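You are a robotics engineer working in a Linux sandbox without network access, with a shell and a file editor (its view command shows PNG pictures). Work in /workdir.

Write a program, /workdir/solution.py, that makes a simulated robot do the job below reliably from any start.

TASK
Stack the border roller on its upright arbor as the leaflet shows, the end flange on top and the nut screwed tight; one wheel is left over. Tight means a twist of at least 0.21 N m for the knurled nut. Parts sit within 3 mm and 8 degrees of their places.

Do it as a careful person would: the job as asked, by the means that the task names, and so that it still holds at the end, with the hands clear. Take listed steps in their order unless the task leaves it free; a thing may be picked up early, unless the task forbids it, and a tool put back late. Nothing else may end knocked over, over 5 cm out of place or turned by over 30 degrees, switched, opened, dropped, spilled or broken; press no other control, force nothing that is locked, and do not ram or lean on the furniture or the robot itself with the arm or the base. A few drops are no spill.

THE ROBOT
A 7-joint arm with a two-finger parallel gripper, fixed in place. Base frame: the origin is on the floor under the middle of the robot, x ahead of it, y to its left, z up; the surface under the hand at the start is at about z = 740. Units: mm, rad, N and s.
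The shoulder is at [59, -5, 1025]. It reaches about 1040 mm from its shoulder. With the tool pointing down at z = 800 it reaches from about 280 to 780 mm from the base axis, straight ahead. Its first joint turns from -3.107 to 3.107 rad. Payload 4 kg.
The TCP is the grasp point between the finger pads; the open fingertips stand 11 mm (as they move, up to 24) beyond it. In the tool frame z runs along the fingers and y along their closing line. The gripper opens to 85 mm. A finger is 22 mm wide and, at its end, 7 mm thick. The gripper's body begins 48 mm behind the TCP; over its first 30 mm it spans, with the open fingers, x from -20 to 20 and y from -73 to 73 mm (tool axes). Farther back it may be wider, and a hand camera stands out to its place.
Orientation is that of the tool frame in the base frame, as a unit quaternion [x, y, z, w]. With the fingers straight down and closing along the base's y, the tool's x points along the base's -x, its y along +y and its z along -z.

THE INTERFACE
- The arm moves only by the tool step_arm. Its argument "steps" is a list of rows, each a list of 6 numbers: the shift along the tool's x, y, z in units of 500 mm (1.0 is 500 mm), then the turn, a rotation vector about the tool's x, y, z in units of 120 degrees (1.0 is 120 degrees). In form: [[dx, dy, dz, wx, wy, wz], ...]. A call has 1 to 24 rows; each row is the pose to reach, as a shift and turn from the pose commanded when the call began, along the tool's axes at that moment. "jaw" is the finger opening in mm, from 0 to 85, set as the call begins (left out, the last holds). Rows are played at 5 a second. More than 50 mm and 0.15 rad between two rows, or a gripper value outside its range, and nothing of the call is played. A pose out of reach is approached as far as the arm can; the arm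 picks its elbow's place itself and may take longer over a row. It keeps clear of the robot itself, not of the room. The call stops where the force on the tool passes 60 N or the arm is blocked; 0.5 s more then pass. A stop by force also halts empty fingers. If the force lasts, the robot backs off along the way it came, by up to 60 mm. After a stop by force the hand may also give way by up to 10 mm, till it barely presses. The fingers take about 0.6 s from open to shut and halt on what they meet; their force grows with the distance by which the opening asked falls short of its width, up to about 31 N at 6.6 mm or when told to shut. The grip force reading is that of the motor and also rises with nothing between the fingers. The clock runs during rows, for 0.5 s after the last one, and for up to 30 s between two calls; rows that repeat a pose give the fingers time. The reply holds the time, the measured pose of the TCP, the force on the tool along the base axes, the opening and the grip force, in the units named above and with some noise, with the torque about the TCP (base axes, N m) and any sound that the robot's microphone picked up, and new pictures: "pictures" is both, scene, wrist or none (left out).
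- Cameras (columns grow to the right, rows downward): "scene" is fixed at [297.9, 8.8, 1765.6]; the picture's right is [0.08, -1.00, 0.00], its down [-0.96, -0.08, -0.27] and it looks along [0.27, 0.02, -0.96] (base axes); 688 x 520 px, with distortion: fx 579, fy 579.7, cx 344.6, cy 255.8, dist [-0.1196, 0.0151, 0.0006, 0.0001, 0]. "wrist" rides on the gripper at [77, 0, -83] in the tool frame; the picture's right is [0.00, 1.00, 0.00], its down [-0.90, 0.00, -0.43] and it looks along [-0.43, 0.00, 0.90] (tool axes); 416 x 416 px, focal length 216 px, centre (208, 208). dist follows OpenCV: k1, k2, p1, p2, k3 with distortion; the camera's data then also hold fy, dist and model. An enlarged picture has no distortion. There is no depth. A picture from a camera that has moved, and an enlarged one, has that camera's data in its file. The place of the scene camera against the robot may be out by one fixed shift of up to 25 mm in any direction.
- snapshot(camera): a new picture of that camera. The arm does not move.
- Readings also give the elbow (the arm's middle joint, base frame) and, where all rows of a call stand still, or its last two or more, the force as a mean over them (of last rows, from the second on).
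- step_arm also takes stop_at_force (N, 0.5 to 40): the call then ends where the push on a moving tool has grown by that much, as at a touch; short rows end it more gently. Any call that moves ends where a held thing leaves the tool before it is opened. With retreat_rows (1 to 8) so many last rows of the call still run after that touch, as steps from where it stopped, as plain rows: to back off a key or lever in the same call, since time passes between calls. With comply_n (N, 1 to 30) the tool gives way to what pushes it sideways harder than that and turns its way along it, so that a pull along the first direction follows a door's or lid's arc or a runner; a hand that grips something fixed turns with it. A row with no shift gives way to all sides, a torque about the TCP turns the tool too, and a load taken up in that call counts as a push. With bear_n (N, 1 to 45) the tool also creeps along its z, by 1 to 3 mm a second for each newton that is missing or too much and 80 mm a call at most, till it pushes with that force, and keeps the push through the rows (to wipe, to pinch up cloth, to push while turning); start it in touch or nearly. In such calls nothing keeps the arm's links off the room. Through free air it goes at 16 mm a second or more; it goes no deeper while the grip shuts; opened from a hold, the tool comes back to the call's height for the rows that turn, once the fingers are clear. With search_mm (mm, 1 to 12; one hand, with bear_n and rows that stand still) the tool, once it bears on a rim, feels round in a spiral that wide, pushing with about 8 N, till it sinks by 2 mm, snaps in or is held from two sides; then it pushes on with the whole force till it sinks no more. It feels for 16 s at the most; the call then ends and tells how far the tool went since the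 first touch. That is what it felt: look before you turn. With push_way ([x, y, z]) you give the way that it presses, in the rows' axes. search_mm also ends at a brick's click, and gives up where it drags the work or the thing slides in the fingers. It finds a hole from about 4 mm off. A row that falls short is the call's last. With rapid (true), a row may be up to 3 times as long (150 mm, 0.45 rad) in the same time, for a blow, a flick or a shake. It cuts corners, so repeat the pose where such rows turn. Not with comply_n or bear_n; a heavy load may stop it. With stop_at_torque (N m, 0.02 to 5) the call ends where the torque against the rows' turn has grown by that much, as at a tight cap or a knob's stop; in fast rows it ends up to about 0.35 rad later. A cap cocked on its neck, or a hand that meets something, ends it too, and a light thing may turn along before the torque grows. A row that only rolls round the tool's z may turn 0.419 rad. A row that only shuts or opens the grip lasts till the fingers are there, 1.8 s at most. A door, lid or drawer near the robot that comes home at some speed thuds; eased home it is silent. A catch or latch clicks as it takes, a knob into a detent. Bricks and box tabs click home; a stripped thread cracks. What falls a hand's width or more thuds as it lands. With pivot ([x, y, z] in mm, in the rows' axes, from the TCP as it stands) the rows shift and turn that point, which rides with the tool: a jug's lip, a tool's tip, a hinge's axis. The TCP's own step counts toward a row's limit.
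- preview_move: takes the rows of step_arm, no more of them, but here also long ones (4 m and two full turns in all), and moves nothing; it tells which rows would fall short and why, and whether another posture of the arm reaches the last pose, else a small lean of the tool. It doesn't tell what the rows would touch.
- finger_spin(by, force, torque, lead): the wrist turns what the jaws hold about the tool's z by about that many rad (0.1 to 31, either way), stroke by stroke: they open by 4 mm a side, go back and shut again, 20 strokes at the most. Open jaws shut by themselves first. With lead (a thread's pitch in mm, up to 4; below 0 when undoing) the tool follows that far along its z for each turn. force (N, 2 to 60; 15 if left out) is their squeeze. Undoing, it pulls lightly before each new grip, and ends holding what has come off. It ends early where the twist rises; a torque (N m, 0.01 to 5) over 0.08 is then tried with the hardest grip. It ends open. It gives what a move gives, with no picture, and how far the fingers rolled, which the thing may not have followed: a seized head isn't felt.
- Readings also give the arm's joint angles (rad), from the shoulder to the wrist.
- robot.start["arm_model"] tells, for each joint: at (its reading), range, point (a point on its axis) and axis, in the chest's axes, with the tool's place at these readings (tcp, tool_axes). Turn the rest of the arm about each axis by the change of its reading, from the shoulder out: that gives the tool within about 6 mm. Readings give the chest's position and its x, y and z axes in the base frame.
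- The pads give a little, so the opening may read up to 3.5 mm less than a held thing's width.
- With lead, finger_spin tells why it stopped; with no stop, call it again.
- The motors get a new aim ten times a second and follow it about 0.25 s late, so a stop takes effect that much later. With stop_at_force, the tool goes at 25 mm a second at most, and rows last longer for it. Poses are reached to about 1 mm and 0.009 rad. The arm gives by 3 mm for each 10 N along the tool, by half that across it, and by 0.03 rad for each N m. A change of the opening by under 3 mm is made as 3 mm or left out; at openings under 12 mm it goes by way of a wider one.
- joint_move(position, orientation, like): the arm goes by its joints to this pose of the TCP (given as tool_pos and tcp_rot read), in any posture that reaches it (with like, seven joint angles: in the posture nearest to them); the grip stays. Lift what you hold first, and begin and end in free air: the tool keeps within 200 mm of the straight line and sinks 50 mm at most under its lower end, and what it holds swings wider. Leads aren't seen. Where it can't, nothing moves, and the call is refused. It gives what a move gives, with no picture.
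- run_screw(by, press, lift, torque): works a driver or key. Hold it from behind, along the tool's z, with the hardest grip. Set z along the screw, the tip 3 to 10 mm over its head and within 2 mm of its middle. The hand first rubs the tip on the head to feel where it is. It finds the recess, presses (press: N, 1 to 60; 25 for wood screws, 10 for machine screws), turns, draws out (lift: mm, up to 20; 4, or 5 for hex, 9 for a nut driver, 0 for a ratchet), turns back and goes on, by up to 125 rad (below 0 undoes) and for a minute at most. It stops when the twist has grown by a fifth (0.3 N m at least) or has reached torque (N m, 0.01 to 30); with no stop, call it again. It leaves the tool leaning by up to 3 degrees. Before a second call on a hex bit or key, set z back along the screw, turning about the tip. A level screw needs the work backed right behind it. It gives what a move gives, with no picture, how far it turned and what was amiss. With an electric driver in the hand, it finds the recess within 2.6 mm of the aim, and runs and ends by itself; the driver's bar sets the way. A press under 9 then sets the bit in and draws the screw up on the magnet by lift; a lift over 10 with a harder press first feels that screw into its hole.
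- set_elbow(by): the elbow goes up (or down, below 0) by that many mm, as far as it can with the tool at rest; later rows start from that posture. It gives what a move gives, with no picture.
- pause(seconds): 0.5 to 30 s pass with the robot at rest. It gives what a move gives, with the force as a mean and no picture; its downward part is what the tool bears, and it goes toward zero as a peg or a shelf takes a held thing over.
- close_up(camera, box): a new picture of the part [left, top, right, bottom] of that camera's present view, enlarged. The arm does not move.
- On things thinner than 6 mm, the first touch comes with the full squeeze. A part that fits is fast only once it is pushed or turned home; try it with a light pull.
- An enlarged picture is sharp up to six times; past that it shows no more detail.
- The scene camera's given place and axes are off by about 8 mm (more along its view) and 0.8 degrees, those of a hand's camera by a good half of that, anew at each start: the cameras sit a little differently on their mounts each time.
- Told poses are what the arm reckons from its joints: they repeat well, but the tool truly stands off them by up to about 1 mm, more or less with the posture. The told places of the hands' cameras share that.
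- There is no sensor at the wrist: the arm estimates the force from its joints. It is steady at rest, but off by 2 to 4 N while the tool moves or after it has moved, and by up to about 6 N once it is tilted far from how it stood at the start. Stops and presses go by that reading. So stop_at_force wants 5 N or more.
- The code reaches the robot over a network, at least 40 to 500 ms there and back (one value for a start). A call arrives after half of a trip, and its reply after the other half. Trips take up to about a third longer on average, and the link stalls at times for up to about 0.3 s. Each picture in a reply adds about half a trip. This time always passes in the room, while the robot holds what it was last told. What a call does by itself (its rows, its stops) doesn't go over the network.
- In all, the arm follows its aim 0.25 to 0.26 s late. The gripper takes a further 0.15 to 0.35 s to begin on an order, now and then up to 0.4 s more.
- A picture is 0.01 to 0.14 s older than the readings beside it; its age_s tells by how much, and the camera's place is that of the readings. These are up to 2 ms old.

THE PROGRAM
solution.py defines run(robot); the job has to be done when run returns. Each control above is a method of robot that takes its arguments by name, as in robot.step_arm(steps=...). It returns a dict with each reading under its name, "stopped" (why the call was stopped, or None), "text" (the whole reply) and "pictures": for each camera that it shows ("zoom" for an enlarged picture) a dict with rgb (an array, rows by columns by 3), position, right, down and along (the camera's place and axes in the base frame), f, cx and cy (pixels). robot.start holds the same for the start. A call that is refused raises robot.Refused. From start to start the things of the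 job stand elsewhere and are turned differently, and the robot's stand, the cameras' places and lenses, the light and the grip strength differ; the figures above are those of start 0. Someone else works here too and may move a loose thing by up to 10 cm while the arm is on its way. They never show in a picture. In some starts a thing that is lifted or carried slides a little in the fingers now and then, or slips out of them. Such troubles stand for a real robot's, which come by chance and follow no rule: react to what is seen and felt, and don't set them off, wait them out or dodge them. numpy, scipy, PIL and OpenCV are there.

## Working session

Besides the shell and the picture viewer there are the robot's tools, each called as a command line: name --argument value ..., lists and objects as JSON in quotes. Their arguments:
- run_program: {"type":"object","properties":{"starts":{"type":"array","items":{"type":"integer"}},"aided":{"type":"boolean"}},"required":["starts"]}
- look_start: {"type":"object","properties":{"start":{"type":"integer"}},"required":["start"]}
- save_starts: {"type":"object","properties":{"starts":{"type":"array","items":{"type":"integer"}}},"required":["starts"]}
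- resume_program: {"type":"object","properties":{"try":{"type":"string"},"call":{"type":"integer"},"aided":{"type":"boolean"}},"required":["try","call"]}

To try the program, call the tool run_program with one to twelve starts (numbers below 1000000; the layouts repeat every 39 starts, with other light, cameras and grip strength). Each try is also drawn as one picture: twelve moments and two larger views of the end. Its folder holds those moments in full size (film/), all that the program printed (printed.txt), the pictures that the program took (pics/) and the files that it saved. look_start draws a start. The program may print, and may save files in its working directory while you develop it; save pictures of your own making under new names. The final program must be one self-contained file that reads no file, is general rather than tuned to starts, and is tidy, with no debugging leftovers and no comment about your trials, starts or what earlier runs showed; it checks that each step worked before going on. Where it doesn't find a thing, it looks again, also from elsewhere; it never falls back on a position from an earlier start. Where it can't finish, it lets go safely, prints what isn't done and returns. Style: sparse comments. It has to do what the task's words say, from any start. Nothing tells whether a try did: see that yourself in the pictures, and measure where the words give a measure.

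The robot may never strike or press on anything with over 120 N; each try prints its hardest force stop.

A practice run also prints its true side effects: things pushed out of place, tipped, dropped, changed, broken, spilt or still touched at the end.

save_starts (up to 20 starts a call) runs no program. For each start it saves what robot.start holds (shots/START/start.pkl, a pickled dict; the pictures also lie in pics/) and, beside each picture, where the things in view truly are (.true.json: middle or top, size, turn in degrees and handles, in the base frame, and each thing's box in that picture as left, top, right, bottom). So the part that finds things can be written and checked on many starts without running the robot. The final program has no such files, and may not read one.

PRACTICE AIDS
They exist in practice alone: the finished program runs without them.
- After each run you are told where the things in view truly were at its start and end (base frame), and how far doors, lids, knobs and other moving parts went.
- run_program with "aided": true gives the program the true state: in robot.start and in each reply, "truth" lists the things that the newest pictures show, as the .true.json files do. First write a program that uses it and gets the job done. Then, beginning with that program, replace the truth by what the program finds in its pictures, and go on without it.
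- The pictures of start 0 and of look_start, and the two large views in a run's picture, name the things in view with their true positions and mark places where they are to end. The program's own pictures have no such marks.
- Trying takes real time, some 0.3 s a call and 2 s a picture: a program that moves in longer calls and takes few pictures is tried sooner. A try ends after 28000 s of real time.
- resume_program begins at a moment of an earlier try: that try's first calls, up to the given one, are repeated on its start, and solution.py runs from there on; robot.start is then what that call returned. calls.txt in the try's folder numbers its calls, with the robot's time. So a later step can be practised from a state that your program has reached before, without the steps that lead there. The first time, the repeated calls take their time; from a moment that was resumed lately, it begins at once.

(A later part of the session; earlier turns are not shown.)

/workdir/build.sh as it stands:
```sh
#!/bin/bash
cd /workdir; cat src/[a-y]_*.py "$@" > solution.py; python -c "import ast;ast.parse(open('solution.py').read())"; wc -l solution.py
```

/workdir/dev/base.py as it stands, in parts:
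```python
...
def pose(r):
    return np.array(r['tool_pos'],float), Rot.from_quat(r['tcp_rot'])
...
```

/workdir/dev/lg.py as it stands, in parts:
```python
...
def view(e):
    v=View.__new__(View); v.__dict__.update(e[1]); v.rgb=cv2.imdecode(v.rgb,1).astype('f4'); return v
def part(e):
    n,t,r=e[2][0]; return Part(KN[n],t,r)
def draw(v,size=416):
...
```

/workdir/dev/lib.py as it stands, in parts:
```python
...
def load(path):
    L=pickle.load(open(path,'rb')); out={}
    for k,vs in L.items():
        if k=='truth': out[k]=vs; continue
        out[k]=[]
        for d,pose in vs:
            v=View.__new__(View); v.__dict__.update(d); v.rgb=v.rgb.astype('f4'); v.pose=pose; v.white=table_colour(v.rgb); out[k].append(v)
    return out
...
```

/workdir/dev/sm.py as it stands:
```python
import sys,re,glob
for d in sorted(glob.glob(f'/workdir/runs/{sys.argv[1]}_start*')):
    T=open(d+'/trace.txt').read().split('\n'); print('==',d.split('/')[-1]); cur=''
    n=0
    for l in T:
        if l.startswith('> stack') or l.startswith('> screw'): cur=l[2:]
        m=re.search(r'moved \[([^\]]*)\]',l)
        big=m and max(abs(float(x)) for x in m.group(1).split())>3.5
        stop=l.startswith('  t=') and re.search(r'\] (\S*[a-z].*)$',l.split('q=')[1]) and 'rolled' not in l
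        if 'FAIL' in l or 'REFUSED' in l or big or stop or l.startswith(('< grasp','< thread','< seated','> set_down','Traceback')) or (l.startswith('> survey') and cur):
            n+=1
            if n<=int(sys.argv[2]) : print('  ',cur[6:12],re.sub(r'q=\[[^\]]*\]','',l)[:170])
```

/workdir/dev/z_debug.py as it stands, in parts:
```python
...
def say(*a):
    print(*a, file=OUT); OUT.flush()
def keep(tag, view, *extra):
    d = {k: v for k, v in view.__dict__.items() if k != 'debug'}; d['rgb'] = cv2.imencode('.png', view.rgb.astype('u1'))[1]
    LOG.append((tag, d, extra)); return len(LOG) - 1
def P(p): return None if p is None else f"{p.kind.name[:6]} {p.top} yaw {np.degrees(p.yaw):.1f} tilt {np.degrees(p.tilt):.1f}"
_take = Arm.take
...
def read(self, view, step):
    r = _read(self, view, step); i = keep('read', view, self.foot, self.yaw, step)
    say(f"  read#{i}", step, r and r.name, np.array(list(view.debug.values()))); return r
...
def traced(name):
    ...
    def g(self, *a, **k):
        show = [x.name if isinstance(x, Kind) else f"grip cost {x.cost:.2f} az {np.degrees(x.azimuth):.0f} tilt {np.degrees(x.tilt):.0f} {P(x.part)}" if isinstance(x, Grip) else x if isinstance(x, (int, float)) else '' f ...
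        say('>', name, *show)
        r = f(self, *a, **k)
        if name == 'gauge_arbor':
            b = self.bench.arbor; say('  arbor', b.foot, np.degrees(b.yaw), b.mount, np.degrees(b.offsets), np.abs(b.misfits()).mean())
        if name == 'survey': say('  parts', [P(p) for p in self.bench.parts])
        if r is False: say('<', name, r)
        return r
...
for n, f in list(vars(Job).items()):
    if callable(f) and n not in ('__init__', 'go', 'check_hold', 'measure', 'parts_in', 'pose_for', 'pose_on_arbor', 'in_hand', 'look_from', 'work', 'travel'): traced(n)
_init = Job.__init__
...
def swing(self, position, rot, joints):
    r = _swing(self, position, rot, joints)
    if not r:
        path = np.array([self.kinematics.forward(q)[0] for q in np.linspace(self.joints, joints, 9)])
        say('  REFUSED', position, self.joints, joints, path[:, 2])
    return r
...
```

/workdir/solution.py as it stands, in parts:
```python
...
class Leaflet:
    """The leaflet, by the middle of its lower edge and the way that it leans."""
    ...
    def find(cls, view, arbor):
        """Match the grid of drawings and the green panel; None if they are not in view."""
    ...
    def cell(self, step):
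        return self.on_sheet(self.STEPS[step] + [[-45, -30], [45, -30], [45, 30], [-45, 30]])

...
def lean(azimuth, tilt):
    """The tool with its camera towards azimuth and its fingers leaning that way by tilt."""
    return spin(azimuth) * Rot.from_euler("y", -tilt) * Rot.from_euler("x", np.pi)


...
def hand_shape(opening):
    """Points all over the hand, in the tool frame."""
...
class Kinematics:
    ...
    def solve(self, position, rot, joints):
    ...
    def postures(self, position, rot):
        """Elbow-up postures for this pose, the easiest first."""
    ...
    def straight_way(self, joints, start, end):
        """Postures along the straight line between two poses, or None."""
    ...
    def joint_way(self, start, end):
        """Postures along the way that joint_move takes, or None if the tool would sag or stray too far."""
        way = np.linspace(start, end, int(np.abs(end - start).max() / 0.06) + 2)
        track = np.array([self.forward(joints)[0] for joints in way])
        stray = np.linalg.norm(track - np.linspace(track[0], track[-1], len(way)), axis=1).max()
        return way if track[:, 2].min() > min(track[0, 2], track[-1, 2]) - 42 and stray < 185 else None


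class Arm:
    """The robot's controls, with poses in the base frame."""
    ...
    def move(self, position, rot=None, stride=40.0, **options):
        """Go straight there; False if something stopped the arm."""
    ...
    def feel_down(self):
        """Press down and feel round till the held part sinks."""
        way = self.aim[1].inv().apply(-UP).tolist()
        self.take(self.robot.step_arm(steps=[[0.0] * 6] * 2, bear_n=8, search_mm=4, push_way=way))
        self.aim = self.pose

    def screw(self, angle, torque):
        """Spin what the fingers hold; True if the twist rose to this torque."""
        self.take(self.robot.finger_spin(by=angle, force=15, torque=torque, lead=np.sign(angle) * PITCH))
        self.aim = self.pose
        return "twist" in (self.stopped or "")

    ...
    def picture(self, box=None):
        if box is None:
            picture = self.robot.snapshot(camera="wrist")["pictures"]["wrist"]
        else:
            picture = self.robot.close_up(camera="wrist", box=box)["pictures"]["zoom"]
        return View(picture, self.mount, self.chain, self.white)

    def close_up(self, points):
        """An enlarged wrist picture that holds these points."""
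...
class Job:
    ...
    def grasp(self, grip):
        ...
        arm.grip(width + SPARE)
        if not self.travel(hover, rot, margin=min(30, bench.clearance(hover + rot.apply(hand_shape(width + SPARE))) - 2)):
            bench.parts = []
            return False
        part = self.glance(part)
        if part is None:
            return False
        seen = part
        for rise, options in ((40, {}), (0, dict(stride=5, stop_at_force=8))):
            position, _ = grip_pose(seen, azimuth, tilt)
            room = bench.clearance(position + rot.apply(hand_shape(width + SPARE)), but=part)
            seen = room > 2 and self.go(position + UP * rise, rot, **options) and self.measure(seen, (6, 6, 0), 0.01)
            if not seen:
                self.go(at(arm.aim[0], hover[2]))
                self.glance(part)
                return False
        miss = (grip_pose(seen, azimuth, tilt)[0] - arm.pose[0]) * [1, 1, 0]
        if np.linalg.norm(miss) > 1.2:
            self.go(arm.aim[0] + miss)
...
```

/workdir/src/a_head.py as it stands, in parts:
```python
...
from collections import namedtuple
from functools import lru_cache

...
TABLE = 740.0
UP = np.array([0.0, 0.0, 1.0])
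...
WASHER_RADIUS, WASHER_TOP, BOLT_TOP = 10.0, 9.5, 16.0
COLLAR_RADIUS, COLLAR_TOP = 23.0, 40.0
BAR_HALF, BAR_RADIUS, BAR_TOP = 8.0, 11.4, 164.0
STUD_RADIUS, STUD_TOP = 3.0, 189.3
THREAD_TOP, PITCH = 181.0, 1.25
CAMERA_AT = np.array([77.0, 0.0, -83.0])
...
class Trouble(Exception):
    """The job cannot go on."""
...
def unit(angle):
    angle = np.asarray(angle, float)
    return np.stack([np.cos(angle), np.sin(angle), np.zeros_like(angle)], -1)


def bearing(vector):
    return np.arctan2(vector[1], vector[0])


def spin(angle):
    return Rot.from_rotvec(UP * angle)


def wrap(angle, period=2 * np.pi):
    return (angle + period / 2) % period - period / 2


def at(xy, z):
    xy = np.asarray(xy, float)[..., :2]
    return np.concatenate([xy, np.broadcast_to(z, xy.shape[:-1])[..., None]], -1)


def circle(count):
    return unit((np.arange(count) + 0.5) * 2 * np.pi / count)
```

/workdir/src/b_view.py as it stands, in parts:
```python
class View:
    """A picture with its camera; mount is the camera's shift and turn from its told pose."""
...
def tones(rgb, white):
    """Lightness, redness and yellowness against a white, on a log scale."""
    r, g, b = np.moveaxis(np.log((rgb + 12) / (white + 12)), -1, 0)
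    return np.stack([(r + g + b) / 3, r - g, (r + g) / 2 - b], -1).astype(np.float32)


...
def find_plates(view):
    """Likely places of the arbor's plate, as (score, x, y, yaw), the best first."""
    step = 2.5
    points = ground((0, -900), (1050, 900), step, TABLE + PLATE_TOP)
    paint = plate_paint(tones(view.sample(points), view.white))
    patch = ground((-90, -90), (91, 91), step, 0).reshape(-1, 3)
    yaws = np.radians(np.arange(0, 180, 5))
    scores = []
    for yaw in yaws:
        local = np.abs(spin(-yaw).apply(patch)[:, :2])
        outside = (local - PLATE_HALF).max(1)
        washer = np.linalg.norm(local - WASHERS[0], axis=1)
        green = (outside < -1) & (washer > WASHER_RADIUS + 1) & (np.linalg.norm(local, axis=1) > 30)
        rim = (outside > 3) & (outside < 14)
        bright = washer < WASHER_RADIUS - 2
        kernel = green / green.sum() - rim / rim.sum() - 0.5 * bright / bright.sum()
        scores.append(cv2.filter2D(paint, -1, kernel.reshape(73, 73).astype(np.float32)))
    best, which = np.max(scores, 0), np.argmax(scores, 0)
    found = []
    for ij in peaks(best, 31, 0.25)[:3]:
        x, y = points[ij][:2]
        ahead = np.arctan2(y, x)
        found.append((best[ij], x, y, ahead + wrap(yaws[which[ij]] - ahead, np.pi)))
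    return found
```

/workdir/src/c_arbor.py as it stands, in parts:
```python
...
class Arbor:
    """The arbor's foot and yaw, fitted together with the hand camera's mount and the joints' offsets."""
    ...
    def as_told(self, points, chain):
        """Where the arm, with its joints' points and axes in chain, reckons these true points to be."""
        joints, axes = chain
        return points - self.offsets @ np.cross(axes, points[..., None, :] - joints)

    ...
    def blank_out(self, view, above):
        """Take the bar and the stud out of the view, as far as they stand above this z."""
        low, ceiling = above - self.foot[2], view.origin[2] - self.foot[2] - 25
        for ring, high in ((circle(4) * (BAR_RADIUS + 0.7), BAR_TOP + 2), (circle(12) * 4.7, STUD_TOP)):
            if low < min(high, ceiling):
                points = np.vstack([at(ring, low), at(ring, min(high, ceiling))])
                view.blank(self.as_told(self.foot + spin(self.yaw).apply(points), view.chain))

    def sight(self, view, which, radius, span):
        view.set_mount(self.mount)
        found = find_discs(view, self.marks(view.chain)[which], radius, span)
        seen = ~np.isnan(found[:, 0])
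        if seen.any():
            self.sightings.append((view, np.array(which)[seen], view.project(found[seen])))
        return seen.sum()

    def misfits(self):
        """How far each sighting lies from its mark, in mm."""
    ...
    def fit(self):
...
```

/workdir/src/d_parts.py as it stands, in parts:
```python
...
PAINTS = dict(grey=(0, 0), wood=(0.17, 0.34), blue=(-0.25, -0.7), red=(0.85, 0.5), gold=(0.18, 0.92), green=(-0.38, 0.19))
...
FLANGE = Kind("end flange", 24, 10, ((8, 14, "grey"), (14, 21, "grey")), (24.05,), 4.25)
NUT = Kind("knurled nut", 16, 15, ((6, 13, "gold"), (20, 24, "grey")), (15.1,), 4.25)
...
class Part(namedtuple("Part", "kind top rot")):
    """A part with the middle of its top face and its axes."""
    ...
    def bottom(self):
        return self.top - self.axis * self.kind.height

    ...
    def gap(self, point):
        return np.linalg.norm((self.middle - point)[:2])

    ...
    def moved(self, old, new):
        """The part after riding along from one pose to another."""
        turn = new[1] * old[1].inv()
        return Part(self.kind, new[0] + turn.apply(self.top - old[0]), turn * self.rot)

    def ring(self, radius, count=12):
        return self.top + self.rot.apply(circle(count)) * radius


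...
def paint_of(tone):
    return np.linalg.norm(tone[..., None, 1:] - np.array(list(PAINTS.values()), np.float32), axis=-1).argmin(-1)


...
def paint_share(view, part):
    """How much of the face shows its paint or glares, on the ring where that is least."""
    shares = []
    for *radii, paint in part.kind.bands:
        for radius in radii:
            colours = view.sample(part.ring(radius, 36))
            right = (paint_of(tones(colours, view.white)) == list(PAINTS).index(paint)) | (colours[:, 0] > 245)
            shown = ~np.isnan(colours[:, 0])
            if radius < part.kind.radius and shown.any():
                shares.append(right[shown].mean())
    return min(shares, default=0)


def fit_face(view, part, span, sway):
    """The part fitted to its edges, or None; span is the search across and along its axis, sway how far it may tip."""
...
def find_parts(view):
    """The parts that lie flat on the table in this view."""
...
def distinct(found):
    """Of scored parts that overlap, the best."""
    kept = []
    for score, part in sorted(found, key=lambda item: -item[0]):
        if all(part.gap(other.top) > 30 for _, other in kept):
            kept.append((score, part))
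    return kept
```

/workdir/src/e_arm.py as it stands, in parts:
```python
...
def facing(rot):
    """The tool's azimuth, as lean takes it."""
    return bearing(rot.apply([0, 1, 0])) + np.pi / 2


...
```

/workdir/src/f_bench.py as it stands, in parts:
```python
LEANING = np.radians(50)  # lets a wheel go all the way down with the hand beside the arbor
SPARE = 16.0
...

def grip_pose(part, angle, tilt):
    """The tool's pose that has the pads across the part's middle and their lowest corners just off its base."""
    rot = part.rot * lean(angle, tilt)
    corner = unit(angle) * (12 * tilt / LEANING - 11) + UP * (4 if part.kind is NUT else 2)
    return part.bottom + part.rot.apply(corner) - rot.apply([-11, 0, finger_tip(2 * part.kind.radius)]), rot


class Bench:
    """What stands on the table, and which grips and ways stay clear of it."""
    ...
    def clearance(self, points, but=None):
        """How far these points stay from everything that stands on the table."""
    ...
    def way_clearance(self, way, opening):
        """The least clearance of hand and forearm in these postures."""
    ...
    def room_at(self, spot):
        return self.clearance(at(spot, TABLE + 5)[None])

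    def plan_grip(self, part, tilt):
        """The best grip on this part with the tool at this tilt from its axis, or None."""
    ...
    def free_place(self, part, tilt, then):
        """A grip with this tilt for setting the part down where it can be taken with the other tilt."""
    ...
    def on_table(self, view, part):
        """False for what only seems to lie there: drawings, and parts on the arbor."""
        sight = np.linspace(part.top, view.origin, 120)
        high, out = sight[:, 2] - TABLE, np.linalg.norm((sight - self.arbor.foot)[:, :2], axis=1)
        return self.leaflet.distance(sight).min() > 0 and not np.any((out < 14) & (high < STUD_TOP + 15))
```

```bash
cd /workdir && python - <<'EOF'
p='src/d_parts.py'; s=open(p).read()
s=s.replace('''            right = (paint_of(tones(colours, view.white)) == list(PAINTS).index(paint)) | (colours[:, 0] > 245)
''','''            glare = colours[:, 0] > (view.white[0] + 250) / 2
            right = glare | (paint_of(tones(colours, view.white)) == list(PAINTS).index(paint))
''')
open(p,'w').write(s)
EOF
cat > src/g_job.py <<'EOF'


SNUG, TIGHT = 0.25, 0.35
OVER_STUD = STUD_TOP + 45
LIFT = 45.0
Hold = namedtuple("Hold", "part pose width tilt")  # the part as last seen, with the tool's pose and opening then


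class Job:
    def __init__(self, robot):
        self.robot = robot
        self.arm = Arm(robot)
        self.bench = Bench(self.arm.kinematics)
        self.to_do = None
        self.hold = None

    # Moving

    def travel(self, position, rot, margin=30):
        """Go there, as high up as the way needs: straight with a part in hand, else by the joints."""
        manners = (True, False) if self.hold else (False, True)
        return any(self.travel_by(straight, position, rot, margin) for straight in manners)

    def travel_by(self, straight, position, rot, margin):
        arm, kinematics = self.arm, self.arm.kinematics
        here, axes = arm.aim
        for level in min(here[2], position[2]) + np.arange(0, 400, 40):
            leave, arrive = at(here, max(here[2], level)), at(position, max(position[2], level))
            start = kinematics.solve(leave, axes, arm.joints) if leave[2] > here[2] else arm.joints
            if start is None:
                continue
            if straight:
                ways = [kinematics.straight_way(start, (leave, axes), (arrive, rot))]
            else:
                ways = (kinematics.joint_way(start, end) for end in kinematics.postures(arrive, rot))
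            for way in ways:
                if way is None or self.bench.way_clearance(way, round(arm.width)) < margin:
                    continue
                if leave[2] > here[2] and not self.go(leave):
                    return False
                there = self.go(arrive, rot) if straight else arm.swing(arrive, rot, way[-1])
                self.check_hold()
                return there and (arrive[2] == position[2] or self.go(position))
        return False

    def go(self, position, rot=None, **options):
        done = self.arm.move(position, rot, **options)
        self.check_hold()
        return done

    def rise_to(self, height):
        if self.arm.aim[0][2] < TABLE + height:
            self.go(at(self.arm.aim[0], TABLE + height))

    def look_from(self, camera, azimuth, tilt):
        rot = lean(azimuth, np.radians(tilt))
        return self.travel(camera - rot.apply(CAMERA_AT), rot)

    # Looking

    def find_arbor(self):
        arm = self.arm
        guesses = [plate[1:3] for plate in find_plates(View(self.robot.start["pictures"]["scene"]))]
        for guess in guesses + list(600 * unit([0, -0.6, 0.6, -1.2, 1.2])[:, :2]):
            if not self.look_from(at(guess, TABLE + 460) - 50 * unit(bearing(guess)), bearing(guess), 15):
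                continue
            view = arm.picture()
            for _, *plate in find_plates(view):
                arbor = Arbor(*plate)
                if arbor.sight(arm.close_up(arbor.foot + circle(12) * 85), [0, 1, 2, 3], WASHER_RADIUS, 16) >= 3:
                    arbor.fit()
                    self.bench.arbor, arm.white = arbor, view.white
                    return
        raise Trouble("the arbor was not found")

    def read_leaflet(self):
        """The wheels from the bottom up."""
        arm, arbor = self.arm, self.bench.arbor
        for aside, turn in ((0, 0), (80, -0.1), (-80, 0.1), (0, 0.5), (0, -0.5)):
            if not self.look_from(arbor.foot + spin(arbor.yaw).apply([-40, aside, 460]), arbor.yaw + turn, 58):
                continue
            leaflet = Leaflet.find(arm.picture(), arbor)
            if leaflet:
                order = [leaflet.read(arm.close_up(leaflet.cell(step)), step) for step in range(1, 8)]
                if all(order) and sum(kind.height for kind in order) == BAR_TOP - COLLAR_TOP:
                    self.bench.leaflet = leaflet
                    return order
        raise Trouble("the leaflet could not be read")

    def gauge_arbor(self):
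        """Sight the arbor from all round, which also tells how the camera sits on the hand."""
        arm, arbor = self.arm, self.bench.arbor
        views = [(-90, 0), (90, 0), (0, 0), (-45, 50), (45, 50), (0, 50), (-20, 30), (20, 30), (-60, 25), (60, 25)]
        studs = 0
        for count, (azimuth, tilt) in enumerate(np.radians(views), 1):
            if not self.travel(arbor.foot + UP * 245, lean(arbor.yaw + azimuth, tilt), margin=20):
                continue
            arbor.sight(arm.close_up(arbor.foot + circle(12) * 85), [0, 1, 2, 3], WASHER_RADIUS, 16 if count < 4 else 6)
            arm.mount = arbor.fit()
            if count >= 3:
                studs += arbor.sight(arm.close_up(arbor.foot + UP * STUD_TOP + circle(4) * 25), [4], STUD_RADIUS, 3)
                arm.mount = arbor.fit()
            if count >= 6 and studs >= 2 and np.median(np.abs(arbor.misfits())) < 0.25:
                return
        raise Trouble("the arbor could not be measured")

    def parts_in(self, view):
        return [(score, part) for score, part in find_parts(view) if self.bench.on_table(view, part)]

    def missing(self):
        kinds = [part.kind for part in self.bench.parts]
        return [kind for kind in dict.fromkeys(self.to_do) if kinds.count(kind) < self.to_do.count(kind)]

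    def survey(self):
        """Find the loose parts anew, from as many places as it takes to see all that are needed."""
        arm, bench, found = self.arm, self.bench, []
        arm.grip(85)
        stations = [(-160, -250), (-160, 250), (-110, 0), (30, 280), (30, -280), (-150, -520), (-150, 520), (60, 0), (-260, 0)]
        for count, (ahead, aside) in enumerate(stations, 1):
            camera = bench.arbor.foot + spin(bench.arbor.yaw).apply([ahead, aside, 460])
            if self.look_from(camera, (bearing(camera) + bench.arbor.yaw) / 2, 15):
                for box in ([0, 0, 250, 250], [166, 0, 416, 250], [120, 170, 296, 346]):
                    found += self.parts_in(arm.picture(box))
            bench.parts = [part for _, part in distinct(found)]
            if count >= 3 and not self.missing():
                break
        if bench.area is None:
            bench.area = Delaunay(np.array([part.top for part in bench.parts] + list(bench.arbor.foot + circle(4) * 130))[:, :2])

    def glance(self):
        """Bring the flat parts in view up to date, and return them."""
        askew = [part for part in self.bench.parts if not part.flat]
        seen = [new for _, new in self.parts_in(self.arm.picture()) if all(new.gap(old.middle) > 30 for old in askew)]
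        self.bench.parts = [old for old in self.bench.parts if all(old.gap(new.middle) > 30 for new in seen)] + seen
        return seen

    def measure(self, part, span, sway):
        view = self.arm.close_up(part.ring(part.kind.radius + span[0] + 8))
        self.bench.arbor.blank_out(view, part.top[2])
        return fit_face(view, part, span, sway)

    def threaded(self, kind, height):
        """A part of this kind on the arbor with its base at this height, as the arm reckons it."""
        arbor = self.bench.arbor
        return Part(kind, arbor.as_told(arbor.foot + UP * (height + kind.height), self.arm.chain), spin(arbor.yaw))

    def find_on_arbor(self, kind):
        """The part of this kind that is on the arbor above the stack, or None."""
        arm, arbor = self.arm, self.bench.arbor
        for turn in (0, 0.6, -0.6):
            if self.travel(arbor.foot + UP * OVER_STUD, lean(arbor.yaw + turn, tool_tilt(kind)), margin=20):
                for height in np.arange(self.bench.stack_top + 4, STUD_TOP + 10, 24):
                    part = self.measure(self.threaded(kind, height), (5, 14), 0.02)
                    if part:
                        return part
        return None

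    # Holding

    def carried(self):
        return self.hold.part.moved(self.hold.pose, self.arm.pose)

    def over_arbor(self, part):
        return part.gap(self.bench.arbor.foot) < 10 and part.bottom[2] < TABLE + STUD_TOP - 3

    def check_hold(self):
        if self.hold and self.arm.width < self.hold.width - 6:
            raise Lost

    def in_hand(self):
        """The held part as it is seen now."""
        guess = self.carried()
        sway = 0.003 if guess.kind is NUT or self.over_arbor(guess) else 0.05
        part = self.measure(guess, (8, 8), sway) or self.measure(guess, (20, 20), 5 * sway)
        if part is None or abs(np.arccos(-part.axis @ self.arm.pose[1].apply(UP)) - self.hold.tilt) > 0.35:
            raise Lost
        self.hold = self.hold._replace(part=part, pose=self.arm.pose)
        return part

    def grasp(self, grip):
        """Take the part and lift it; False, with the hand back up, if it is not as it was seen."""
        arm, bench = self.arm, self.bench
        width, way_in = 2 * grip.part.kind.radius, (UP + grip.part.axis) / np.linalg.norm(UP + grip.part.axis)
        hand = grip.rot.apply(hand_shape(width + SPARE))
        hover = grip.position + way_in * 130
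        arm.grip(width + SPARE)
        there = self.travel(hover, grip.rot, margin=min(30, bench.clearance(hover + hand) - 2))
        bench.parts = [other for other in bench.parts if other.gap(grip.part.middle) > 1]
        if not there:
            return False
        part = grip.part
        seen = self.glance()
        if part.flat:
            part = next((new for new in seen if new.kind is part.kind and new.gap(part.middle) < 8), None)
            if part is None:
                return False
        bench.parts = [other for other in bench.parts if other.gap(part.middle) > 15]
        freedom = ((6, 0), 0.003) if part.flat else ((6, 6), 0.05)
        for rise, options in ((40, {}), (0, dict(stride=5, stop_at_force=8)), (0, dict(stride=2))):
            position = grip.position + part.middle - grip.part.middle
            if np.linalg.norm(position - arm.pose[0]) < 1.5:
                break
            clear = bench.clearance(position + hand) > (2 if grip.part.flat else -1)
            part = clear and self.go(position + way_in * rise, grip.rot, **options) and self.measure(part, *freedom)
            if not part:
                break
        if part:
            arm.grip(0)
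        if not part or abs(arm.width - width) > 5:
            arm.grip(width + SPARE)
            self.go(hover)
            self.glance()
            return False
        self.hold = Hold(part, arm.pose, arm.width, grip.tilt)
        self.go(arm.aim[0] + UP * LIFT)
        return True

    def let_go(self):
        opening, self.hold = 2 * self.hold.part.kind.radius + SPARE, None
        self.arm.grip(opening)

    def set_down(self):
        """Put what the fingers hold on the table, where it can be taken well."""
        part = self.carried()
        grip = self.bench.free_place(part, self.hold.tilt, tool_tilt(part.kind))
        if not (grip and self.travel(grip.position + UP * LIFT, grip.rot, margin=35)):
            raise Trouble(f"there is no free place for the {part.kind.name}")
        for stride, force in ((4, 8), (2, 10)):
            self.go(grip.position - UP, stride=stride, stop_at_force=force)
        self.let_go()
        self.bench.parts.append(grip.part)
        self.go(self.arm.aim[0] + UP * 80)

    def free_hand(self):
        """Let go without dropping anything: on the arbor, or else on the table."""
        if self.hold and self.arm.width > 5 and not self.over_arbor(self.carried()):
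            self.hold = self.hold._replace(width=self.arm.width)
            with suppress(Lost):
                self.set_down()
        if self.hold:
            self.let_go()

    def fetch(self, kind):
        """Lift a part of this kind; one that can't be taken as the arbor needs it is moved first."""
        bench, wanted = self.bench, tool_tilt(kind)
        for _ in range(8):
            parts = [part for part in bench.parts if part.kind is kind]
            parts = [part for part in parts if not part.flat] or parts
            for tilt in dict.fromkeys((wanted, 0.0, LEANING / 2, LEANING)):
                grips = [grip for grip in (bench.plan_grip(part, tilt) for part in parts) if grip]
                if grips:
                    break
            if not grips:
                self.survey()
            elif self.grasp(min(grips, key=lambda grip: grip.cost)):
                if tilt == wanted:
                    return
                self.set_down()
        raise Trouble(f"no {kind.name} could be picked up")

    def bring_near(self):
        """Carry the held part low over the table to a free spot beside the arbor."""
        arm, bench = self.arm, self.bench
        here, rot = arm.aim
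        away = at(here - bench.arbor.foot, 0)
        for distance in np.arange(120, np.linalg.norm(away) - 40, 20):
            spot = at(bench.arbor.foot, here[2]) + distance * away / np.linalg.norm(away)
            if bench.room_at(spot) > self.hold.part.kind.radius + 25 and arm.kinematics.postures(spot + UP * 200, rot):
                way = arm.kinematics.straight_way(arm.joints, arm.aim, (spot, rot))
                if way and bench.way_clearance(way, round(arm.width)) > 12:
                    self.go(spot, stride=25)
                    return

    # Stacking

    def pose_on_arbor(self, part, height):
        """The tool's pose that has the held part level on the arbor's axis, its base at this height."""
        position, rot = self.arm.pose
        goal = self.threaded(part.kind, height)
        turn = -facing(part.rot.inv() * rot)
        if not part.kind.bore:
            turn -= wrap(turn, np.pi / 2)
        shift = goal.rot * spin(turn) * part.rot.inv()
        return goal.top + shift.apply(position - part.top), shift * rot

    def line_up(self, height, tolerance):
        """Bring the held part onto the arbor's axis at this height."""
        for _ in range(4):
            part = self.in_hand()
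            position, rot = self.pose_on_arbor(part, height)
            shift, turn = position - self.arm.pose[0], rot * self.arm.pose[1].inv()
            if abs(shift[2]) < 2.5:
                if part.gap(self.threaded(part.kind, height).top) < tolerance and turn.magnitude() < 0.035:
                    return
                position, rot = self.arm.aim[0] + shift, turn * self.arm.aim[1]
            self.go(position, rot, stride=15, stop_at_force=12)

    def thread(self, kind, seat):
        """Lower the held part over the arbor, as far as it will go towards its seat."""
        arm, mouth = self.arm, STUD_TOP if kind.bore else BAR_TOP
        self.bring_near()
        if not self.travel(*self.pose_on_arbor(self.in_hand(), OVER_STUD), margin=40):
            raise Lost
        self.line_up(STUD_TOP + 5, 0.5 if kind.bore else 1.0)
        for force in (10, 12, 14, 17, 20, 24):
            for goal, stride in ((mouth + 3, 5), (mouth - 10, 1.5), (seat + 3, 5), (seat - 1, 1.5)):
                drop = self.carried().bottom[2] - TABLE - max(goal, seat - 1)
                if drop > 1 and not self.go(arm.aim[0] - UP * drop, stride=stride, stop_at_force=force):
                    break
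            height = self.in_hand().bottom[2] - TABLE
            if kind.bore and height > mouth - 4:
                arm.feel_down()
                self.check_hold()
                height = self.in_hand().bottom[2] - TABLE
            if height < seat + (4 if kind is NUT else 2.5):
                return
            if height > mouth - 8:
                self.go(arm.aim[0] + UP * 6)
                self.line_up(height + 6, 0.4)

    def stack(self, kind):
        """Put a part of this kind on the arbor and see that it sits there."""
        bench = self.bench
        seat = THREAD_TOP if kind is NUT else bench.stack_top
        for _ in range(6):
            with suppress(Lost):
                self.fetch(kind)
                self.thread(kind, seat)
            part, low = None, self.hold and self.over_arbor(self.carried())
            self.free_hand()
            if low:
                part = self.measure(self.threaded(kind, seat), (1, 6), 0.003)
                self.rise_to(OVER_STUD)
            if part is None and np.linalg.norm((self.arm.pose[0] - bench.arbor.foot)[:2]) < 110:
                part = self.find_on_arbor(kind)
            if part is None:
                self.survey()
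            elif part.bottom[2] < TABLE + seat + (4 if kind is NUT else 3):
                return
            else:
                bench.parts.append(part)
        raise Trouble(f"the {kind.name} does not go down the arbor")

    def screw_nut(self):
        arm, home = self.arm, self.bench.stack_top
        height = THREAD_TOP
        for _ in range(10):
            if not self.go(*grip_pose(self.threaded(NUT, height), 0, 0), stride=5, stop_at_force=15):
                continue
            snug = arm.screw(12, SNUG)
            nut = self.measure(self.threaded(NUT, height), (0.5, 8), 0.003) or self.find_on_arbor(NUT)
            if nut is None:
                raise Trouble("the nut has come off the stud")
            height = np.clip(nut.bottom[2] - TABLE, home, THREAD_TOP)
            if snug and height > home + 3:
                arm.screw(-3, TIGHT)
            elif snug:
                arm.screw(1.5, TIGHT)
                if arm.screw(1.5, SNUG):
                    return
        raise Trouble("the nut does not come tight")

    def work(self):
        self.find_arbor()
        self.to_do = self.read_leaflet() + [FLANGE, NUT]
        self.gauge_arbor()
        self.survey()
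        while self.to_do[0] is not NUT:
            self.stack(self.to_do[0])
            self.bench.stack_top += self.to_do.pop(0).height
        self.stack(NUT)
        self.screw_nut()

    def withdraw(self):
        with suppress(Trouble, self.robot.Refused):
            self.free_hand()
            self.arm.grip(max(self.arm.width, 50))
            self.rise_to(OVER_STUD + 80)


def run(robot):
    job = Job(robot)
    try:
        job.work()
    except (Trouble, robot.Refused) as trouble:
        left = ", ".join(kind.name for kind in job.to_do) if job.to_do else "all parts"
        print(f"Not done: {left}; {trouble}")
    job.withdraw()
EOF
python - <<'EOF'
p='/workdir/src/a_head.py'; s=open(p).read()
s=s.replace("from functools","from contextlib import suppress\nfrom functools"); open(p,'w').write(s)
p='/workdir/src/c_arbor.py'; s=open(p).read()
s=s.rstrip('\n')+"\n        return self.mount\n"; open(p,'w').write(s)
p='/workdir/src/f_bench.py'; s=open(p).read()
s=s.replace('''def grip_pose(''','''def tool_tilt(kind):
    return 0.0 if kind is NUT else LEANING


def grip_pose('''); open(p,'w').write(s)
p='/workdir/src/b_view.py'; s=open(p).read()
s=s.replace("ahead = np.arctan2(y, x)","ahead = bearing((x, y))"); open(p,'w').write(s)
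p='/workdir/dev/z_debug.py'; s=open(p).read()
s=s.replace("yaw {np.degrees(p.yaw):.1f}","yaw {np.degrees(bearing(p.rot.apply([1,0,0]))):.1f}").replace("az {np.degrees(x.azimuth):.0f}","az {np.degrees(facing(x.rot)):.0f}")
s=s.replace("'look_from', 'work', 'travel')","'look_from', 'work', 'travel', 'carried', 'over_arbor', 'threaded', 'missing', 'rise_to', 'travel_by')")
s=s.replace("        r = f(self, *a, **k)\n","        try: r = f(self, *a, **k)\n        except Lost:\n            say('< LOST in', name); raise\n")
s=s.replace("d['rgb'] = cv2.imencode('.png', view.rgb.astype('u1'))[1]","d['rgb'] = cv2.imencode('.png', np.nan_to_num(view.rgb).astype('u1'))[1]; d['nan'] = np.packbits(np.isnan(view.rgb[..., 0]))")
open(p,'w').write(s)
p='/workdir/dev/lg.py'; s=open(p).read()
s=s.replace(".astype('f4'); return v",".astype('f4')\n    if 'nan' in e[1]: v.rgb[np.unpackbits(v.nan)[:v.rgb[...,0].size].reshape(v.rgb.shape[:2])>0]=np.nan\n    return v"); open(p,'w').write(s)
p='/workdir/dev/sm.py'; s=open(p).read()
s=s.replace("('< grasp','< thread','< seated','> set_down','Traceback')","('< grasp','< LOST in thread','< LOST in fetch','> find_on','> set_down','> inspect','Traceback')"); open(p,'w').write(s)
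EOF
./build.sh dev/z_debug.py; python -m pyflakes solution.py 2>/dev/null | head
```

```text
1259 solution.py
```

```bash
cd /workdir && python - <<'EOF'
p='src/g_job.py'; s=open(p).read()
s=s.replace('''((40, {}), (0, dict(stride=5, stop_at_force=8)), (0, dict(stride=2))):
            position = grip.position + part.middle - grip.part.middle
            if np.linalg.norm(position - arm.pose[0]) < 1.5:
                break
''','''((40, {}), (0, dict(stride=5, stop_at_force=8))):
            position = grip.position + part.middle - grip.part.middle
''')
s=s.replace('''            if not grips:
                self.survey()
            elif self.grasp(min(grips, key=lambda grip: grip.cost)):
                if tilt == wanted:
                    return
                self.set_down()
''','''            if grips and self.grasp(min(grips, key=lambda grip: grip.cost)):
                if tilt == wanted:
                    return
                self.set_down()
            elif not grips or kind in self.missing():
                self.survey()
''')
open(p,'w').write(s)
EOF
./build.sh dev/z_debug.py
```

```text
1257 solution.py
```

run_program --starts '[2,3]'

```text
start 2: the program ran to its end; ended at 586 s after 423 calls; force stops 0; side effects: none; picture: runs/019_start2/film.png
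truly, at the start (base frame, mm): stripe wheel middle [504.0, -44.0, 746.0], turned -140.0 degrees; zigzag wheel middle [715.0, 299.0, 751.0], turned -34.0 degrees; spacer wheel middle [736.0, -245.0, 746.0], turned -2.0 degrees; diamond wheel middle [467.0, 77.0, 755.0], turned 62.0 degrees; spacer wheel middle [574.0, 401.0, 746.0], turned -115.0 degrees; zigzag wheel middle [448.0, -239.0, 751.0], turned -173.0 degrees; stripe wheel middle [768.0, 98.0, 746.0], turned 139.0 degrees; end flange middle [632.0, -364.0, 745.0], turned -42.0 degrees; knurled nut middle [639.0, -160.0, 747.0], turned -15.0 degrees
truly, at the end (base frame, mm): stripe wheel middle [650.0, 50.0, 786.0], turned -179.0 degrees; zigzag wheel middle [650.0, 50.0, 804.0], turned -90.0 degrees; diamond wheel middle [650.0, 50.0, 842.0], turned 1.0 degrees; zigzag wheel middle [650.0, 50.0, 879.0], turned -90.0 degrees; stripe wheel middle [650.0, 50.0, 897.0], turned 180.0 degrees; end flange middle [650.0, 50.0, 908.0], turned -13.0 degrees; knurled nut middle [661.0, -25.0, 752.0], turned -8.0 degrees; dot wheel middle [610.0, 275.0, 751.0], turned -85.0 degrees
Not done: knurled nut; no knurled nut could be picked up

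start 3: the program ran to its end; ended at 476 s after 271 calls; force stops 0; side effects: none; picture: runs/019_start3/film.png
truly, at the start (base frame, mm): stripe wheel middle [559.0, -138.0, 746.0], turned -56.0 degrees; zigzag wheel middle [736.0, 226.0, 751.0], turned 104.0 degrees; spacer wheel middle [648.0, -237.0, 746.0], turned 16.0 degrees; diamond wheel middle [498.0, 111.0, 755.0], turned -62.0 degrees; spacer wheel middle [644.0, 340.0, 746.0], turned 172.0 degrees; zigzag wheel middle [395.0, -98.0, 751.0], turned 170.0 degrees; stripe wheel middle [637.0, 158.0, 746.0], turned 174.0 degrees; end flange middle [380.0, 10.0, 745.0], turned -110.0 degrees; knurled nut middle [578.0, -373.0, 747.0], turned 108.0 degrees
truly, at the end (base frame, mm): stripe wheel middle [559.0, -138.0, 746.0], turned -56.0 degrees; zigzag wheel middle [600.0, 0.0, 804.0], turned 90.0 degrees; spacer wheel middle [600.0, 0.0, 863.0], turned 0.0 degrees; diamond wheel middle [600.0, 0.0, 842.0], turned 1.0 degrees; spacer wheel middle [600.0, 0.0, 821.0], turned -179.0 degrees; zigzag wheel middle [407.0, -105.0, 751.0], turned 173.0 degrees; stripe wheel middle [600.0, 0.0, 786.0], turned 180.0 degrees; end flange middle [380.0, 10.0, 745.0], turned -110.0 degrees; knurled nut middle [578.0, -373.0, 747.0], turned 108.0 degrees
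Not done: zigzag wheel, stripe wheel, end flange, knurled nut; no zigzag wheel could be picked up
```

```bash
cd /workdir; python dev/sm.py 019 14 | cut -c1-180; echo; grep -n "stack zigzag" -A200 runs/019_start3/trace.txt | tail -n +60 | grep -A16 "stack zigzag" | sed 's/q=\[[^]]*\]//' | cut -c1-170; tail -n 16 runs/019_start3/trace.txt | sed 's/q=\[[^]]*\]//' | cut -c1-170
```

```text
== 019_start2
   zigzag   t=138.5 [684.1 184.9 808.7] w=45.0 F=[ 4.  -0.1  2.1]  stopped in row 5: the held thing left the tool; the commanded pose is now the measured one stopped in row 5=the h
   zigzag < LOST in thread
   zigzag > set_down
   zigzag > survey
   spacer   t=316.1 [642.5  52.5 910.7] w=41.9 F=[ 2.1 -1.2 -0.1]  stopped in row 4: the force on the tool changed by as much as was asked; the commanded pose now lies on the row's
   knurle   t=457.9 [643.7 -70.5 942.1] w=0.0 F=[ 1.  -0.6  2.1]  stopped in row 4: the held thing left the tool; the commanded pose is now the measured one stopped in row 4=the he
   knurle < LOST in thread
   knurle > survey
   knurle > survey
   knurle > survey
   knurle > survey
   knurle > survey
   knurle > survey
   knurle > survey
== 019_start3
   diamon   t=265.0 [593.2  -2.3 877.8] w=56.0 F=[-4.4 -0.5 -1.4]  stopped in row 10: the force on the tool changed by as much as was asked; the commanded pose now lies on the row'
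   zigzag   t=339.1 [394.7 -92.3 808.9] w=44.4 F=[-0.7 -1.   0.6]  stopped in row 2: the held thing left the tool; the commanded pose is now the measured one stopped in row 2=the h
   zigzag < LOST in fetch
   zigzag > set_down
   zigzag > survey
   zigzag > survey
   zigzag > survey
   zigzag > survey
   zigzag > survey
   zigzag > survey
   zigzag > survey
   zigzag > survey
   zigzag > survey

229:> stack zigzag wheel
230-> fetch zigzag wheel
231-> grasp grip cost 0.84 az -88 tilt 50 zigzag [395.23 -99.45 762.  ] yaw -10.0 tilt 0.0
232-  t=319.7 [591.    1.3 974.6] w=72.4 F=[-1.6  1.3 -1.1]  
233-  t=328.1 [394.7 -91.8 933.8] w=72.4 F=[ 1.4 -1.5  2.4]  
234-  t=329.3 [394.9 -93.  893.2] w=72.4 F=[-1.1 -1.9  3.6]  
235-> glance
236-  find#69 [('zig', 0.98, 395, -100), ('str', 0.77, 559, -138), ('knu', 0.68, 577, -374)]
237-  t=331.5 [393.8 -93.5 802.7] w=72.4 F=[-0.2 -2.2  1.7]  
238-  fit#70 OK zigzag [395.21 -99.32 762.  ] yaw -9.8 tilt 0.1 moved [0.67 0.62 0.  ] [1. 1. 1.]
239-  t=334.7 [395. -92. 763.] w=72.4 F=[ 0.6 -2.1  1.7]  
240-  fit#71 OK zigzag [394.96 -99.25 762.  ] yaw -9.8 tilt 0.2 moved [-0.24  0.07  0.  ] [1. 1. 1.]
241-  t=337.5 [394.7 -92.1 763.3] w=56.0 F=[ 0.7 -2.3  2.2]  
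242-  t=339.1 [394.7 -92.3 808.9] w=44.4 F=[-0.7 -1.   0.6]  stopped in row 2: the held thing left the tool; the commanded pose is now the measured one stopped in row 2=t
243-< LOST in grasp
244-< LOST in fetch
245-> free_hand
  find#118 [('dot', 0.96, 561, 223)]
  find#119 []
  parts ['dot wh [559.43 223.14 762.  ] yaw 5.0 tilt 0.0']
> survey
  t=461.5 [ 400.4  498.  1100.3] w=85.2 F=[-0.9  0.9  1.2]  
  t=466.1 [ 576.5  269.6 1100.4] w=85.2 F=[-0.6 -1.4  0.1]  
  find#120 [('dot', 0.94, 559, 224)]
  find#121 [('dot', 0.94, 559, 224)]
  find#122 [('dot', 0.97, 561, 224)]
  t=471.7 [ 400.2  499.2 1100.4] w=85.2 F=[-1.4  0.3  0.3]  
  find#123 []
  find#124 [('dot', 0.98, 561, 223)]
  find#125 []
  parts ['dot wh [560.72 222.98 762.  ] yaw 5.0 tilt 0.0']
> withdraw
> free_hand
```

```bash
cd /workdir && sed -n 245,275p runs/019_start3/trace.txt | cut -c1-190; echo; grep -n "LOST in thread" -B8 -A12 runs/019_start2/trace.txt | sed 's/q=\[[^]]*\]//' | cut -c1-130 | head -48
```

```text
> free_hand
> set_down
  t=341.4 [ 393.7  -92.1 1008. ] w=0.0 F=[ 0.2 -0.6  1.4] q=[ 0.33  0.32 -0.11  2.02 -2.3  -1.35  0.74] 
< LOST in set_down
> let_go
  t=343.4 [ 394.   -92.  1007.8] w=72.0 F=[ 0.4 -0.7  1.2] q=[ 0.33  0.32 -0.11  2.02 -2.3  -1.35  0.74] 
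> survey
  t=344.8 [ 394.   -92.  1007.8] w=85.2 F=[ 0.2 -0.6  1.2] q=[ 0.33  0.32 -0.11  2.02 -2.3  -1.35  0.74] 
  t=351.8 [ 577.8  269.1 1100.6] w=85.2 F=[-2.1 -0.3 -0.7] q=[ 0.2   0.54 -0.62  1.08 -2.7  -1.38  2.6 ] 
  find#72 [('dot', 0.91, 559, 223)]
  find#73 [('dot', 0.91, 559, 222)]
  find#74 [('dot', 0.98, 560, 224)]
  t=357.6 [ 400.6  498.3 1100.2] w=85.2 F=[ 1.1 -0.6 -0.1] q=[ 0.76  0.64 -0.67  0.94 -2.56 -1.5   2.29] 
  find#75 []
  find#76 [('dot', 0.92, 559, 224)]
  find#77 []
  parts ['dot wh [560.26 223.96 762.  ] yaw 5.0 tilt 0.0']
> fetch zigzag wheel
> survey
  t=362.0 [ 400.5  498.2 1100.5] w=85.2 F=[ 0.8 -0.9 -0.2] q=[ 0.76  0.64 -0.67  0.94 -2.56 -1.5   2.29] 
  t=365.9 [ 577.6  268.9 1100.5] w=85.2 F=[-1.   0.4  3.1] q=[ 0.19  0.55 -0.64  1.08 -2.7  -1.38  2.6 ] 
  find#78 [('dot', 0.95, 558, 224)]
  find#79 [('dot', 0.96, 560, 223)]
  find#80 [('dot', 0.98, 560, 223)]
  t=371.4 [ 400.6  497.8 1100. ] w=85.2 F=[-0.6 -0.3  0.7] q=[ 0.74  0.65 -0.71  0.94 -2.54 -1.51  2.28] 
  find#81 []
  find#82 [('dot', 0.94, 560, 224)]
  find#83 []
  parts ['dot wh [559.87 223.08 762.  ] yaw 5.0 tilt 0.0']
> survey
  t=375.6 [ 400.3  498.1 1100.4] w=85.2 F=[-0.6 -0.4  0.8] q=[ 0.74  0.64 -0.71  0.94 -2.54 -1.51  2.28] 

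94-  t=133.6 [711.1 294.7 762.8] w=72.5 F=[2.3 1.7 1.9]  
95-  fit#38 OK zigzag [716.4 299.3 762. ] yaw -34.0 tilt 0.3 moved [-0.25 -0.24  0.  ] [1. 1. 1.]
96-  t=135.6 [711.1 294.7 762.8] w=56.1 F=[2.7 1.7 1.2]  
97-  t=136.6 [710.4 294.9 808.1] w=56.1 F=[ 2.2 -0.7  0. ]  
98-> thread zigzag wheel 53.0
99-> bring_near
100-  t=138.5 [684.1 184.9 808.7] w=45.0 F=[ 4.  -0.1  2.1]  stopped in row 5: the held thing left the tool; the commanded pose is
101-< LOST in bring_near
102:< LOST in thread
103-> free_hand
104-> set_down
105-  t=140.3 [683.7 185.  928.8] w=0.0 F=[4.  1.2 1.6]  
106-< LOST in set_down
107-> let_go
108-  t=141.9 [683.9 184.9 928.5] w=71.9 F=[3.9 1.2 1.4]  
109-> survey
110-  t=143.2 [683.9 184.9 928.5] w=85.2 F=[3.9 1.4 1.5]  
111-  t=144.4 [683.7 185.3 967.8] w=85.2 F=[ 3.6 -0.7  0.5]  
112-  t=148.1 [ 438.8 -190.6 1100. ] w=85.2 F=[ 1.  -1.   2.5]  
113-  find#39 [('knu', 0.98, 640, -160), ('zig', 0.98, 448, -238), ('dia', 0.97, 466, 78), ('spa', 0.96, 734, -244), ('str', 0.89,
114-  find#40 [('end', 1.0, 632, -363), ('zig', 0.97, 448, -239), ('spa', 0.97, 734, -243)]
--
394-  fit#113 OK knurle [ 638.81 -160.25  755.  ] yaw 0.0 tilt 0.8 moved [-0.45 -0.01 -0.  ] [1. 1. 1.]
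395-  t=453.6 [ 639.1 -160.2  767.1] w=31.9 F=[ 0.4 -1.7  3.6]  
396-  t=454.6 [ 638.6 -160.6  811.7] w=31.9 F=[ 1.4  0.1 -0.9]  
397-> thread knurled nut 181.0
398-> bring_near
399-  t=456.1 [643.  -71.1 811.8] w=31.9 F=[ 1.5 -3.1  0.1]  
400-  fit#114 OK knurle [642.61 -70.22 798.75] yaw 0.0 tilt 0.7 moved [-0.1   0.96 -0.94] [1.   0.98 1.  ]
401-  t=457.9 [643.7 -70.5 942.1] w=0.0 F=[ 1.  -0.6  2.1]  stopped in row 4: the held thing left the tool; the commanded pose is 
402:< LOST in thread
403-> free_hand
404-> let_go
405-  t=459.3 [643.7 -70.5 942.6] w=47.7 F=[ 1.2 -1.1  2.6]  
406-> survey
407-  t=460.8 [643.7 -70.5 942.6] w=85.2 F=[ 1.2 -1.1  2.5]  
408-  t=463.2 [ 438.7 -190.6 1100.1] w=85.2 F=[ 3.  -1.  -0.3]  
409-  find#115 [('knu', 0.95, 662, -25)]
410-  find#116 []
411-  find#117 []
412-  t=468.5 [ 439.1  285.5 1100.1] w=85.2 F=[ 2.  -2.3  0.4]  
413-  find#118 []
414-  find#119 [('dot', 0.95, 610, 276)]
```

```bash
cd /workdir && for r in 019_start3 019_start2; do grep -A1 -E "^> (glance|let_go)" -B1 runs/$r/trace.txt | grep "t=" | sed -E 's/w=.*q=/q=/' | cut -c1-95 | head -20; echo; done; python - <<'EOF'
import pickle
s=pickle.load(open('/workdir/shots/0/start.pkl','rb')); print(s['arm_model']['range'])
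EOF
```

```text
  t=95.1 [630.9 157.6 893. ] q=[ 0.56  0.62  0.04  2.03 -1.19 -0.56  0.6 ] 
  t=128.3 [592.2   0.8 802.7] q=[-0.16  0.86 -0.34  2.35 -0.36 -0.99  0.31] 
  t=140.3 [730.1 224.4 893.8] q=[ 0.47  0.72  0.18  1.77  0.08 -0.22 -0.22] 
  t=174.6 [592.2  -0.5 813.7] q=[ 0.15  0.78  0.23  2.38  0.15 -0.9  -0.2 ] 
  t=188.1 [631.2 337.1 895.1] q=[ 1.07  0.74  0.62  1.89  0.21 -0.22 -0.7 ] 
  t=222.7 [591.8  -5.2 838.7] q=[-0.    0.75  0.47  2.24  1.04 -1.02 -0.46] 
  t=235.8 [493.  115.8 892.7] q=[ 0.92  0.63  0.15  2.01  1.06  0.94 -2.48] 
  t=271.7 [593.1  -2.6 850.9] q=[-0.89  0.96 -1.    2.29  2.77  0.63 -2.03] 
  t=283.2 [ 638.3 -238.6  894.2] q=[-0.59  0.65  0.07  1.92  1.27 -0.57 -0.75] 
  t=316.0 [591.8   1.8 882.1] q=[ 0.76  0.67  0.82  2.33  0.23 -0.53 -0.71] 
  t=329.3 [394.9 -93.  893.2] q=[ 0.36  0.57 -0.08  2.15 -2.18 -1.11  0.42] 
  t=343.4 [ 394.   -92.  1007.8] q=[ 0.33  0.32 -0.11  2.02 -2.3  -1.35  0.74] 

  t=89.5 [499.2 -48.  892.7] q=[-0.75  0.57 -0.11  2.16 -1.29  0.85  2.59] 
  t=117.5 [643.5  48.3 801.3] q=[ 0.47  0.92  0.61  2.21 -2.69  0.9   2.49] 
  t=129.0 [711.9 295.3 893.3] q=[-0.13  0.89 -0.67  1.64 -0.66 -0.05  1.3 ] 
  t=141.9 [683.9 184.9 928.5] q=[-0.46  0.8  -0.81  1.78 -0.49  0.05  1.26] 
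  t=167.7 [690.6 207.  893.6] q=[ 0.    0.73 -0.09  1.74 -1.58  0.53  2.2 ] 
  t=195.7 [644.1  50.5 814.8] q=[ 0.84  1.01  0.93  2.19 -2.73  0.7   2.06] 
  t=210.1 [ 725.4 -239.9  895.7] q=[-0.51  0.73 -0.19  1.75 -0.07 -0.21  0.23] 
  t=239.6 [641.3  52.  838.7] q=[ 0.47  0.74  0.24  2.16 -0.53 -0.59  0.02] 
  t=254.9 [463.7  69.8 893.1] q=[-0.4   0.58  0.07  2.12  2.   -1.03 -0.5 ] 
  t=282.8 [644.   48.3 849.1] q=[ 0.36  0.73  0.5   2.2   0.56 -0.76 -0.57] 
  t=293.8 [569.4 393.4 894.7] q=[ 0.22  0.7  -0.48  1.95 -0.09 -0.3   0.47] 
  t=321.2 [642.1  52.5 880.5] q=[ 0.63  0.65  0.42  2.09 -0.79 -0.37  0.19] 
  t=334.6 [ 447.9 -230.9  892.9] q=[ 0.13  0.59  0.16  2.12  1.24  0.84 -2.54] 
  t=362.5 [643.2  50.7 893.2] q=[-0.09  0.62 -0.41  2.14  2.37  0.62 -2.5 ] 
  t=370.4 [764.3 104.8 893.4] q=[ 0.57  1.01  0.21  1.09  0.82  1.03 -1.82] 
  t=395.5 [642.4  51.  913.2] q=[ 0.27  0.53  0.01  2.12  2.33  0.48 -2.69] 
  t=407.7 [ 626.  -359.6  894.2] q=[-0.6   0.67 -0.01  1.89  0.18 -0.29 -0.12] 
  t=436.6 [642.3  49.7 926.5] q=[ 0.01  0.48 -0.17  2.13 -0.52 -0.36  0.45] 
  t=447.0 [ 640.6 -160.   897.4] q=[-0.27  0.81  0.    1.1  -0.01  1.22  0.06] 
  t=459.3 [643.7 -70.5 942.6] q=[-0.12  0.74  0.02  1.1  -0.01  1.3  -0.08] 

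[[-3.05433, 3.05433], [-2.19911, 2.19911], [-3.05433, 3.05433], [0.03491, 2.53073], [-3.05433, 3.05433], [-2.04204, 2.04204], [-3.05433, 3.05433]]
```

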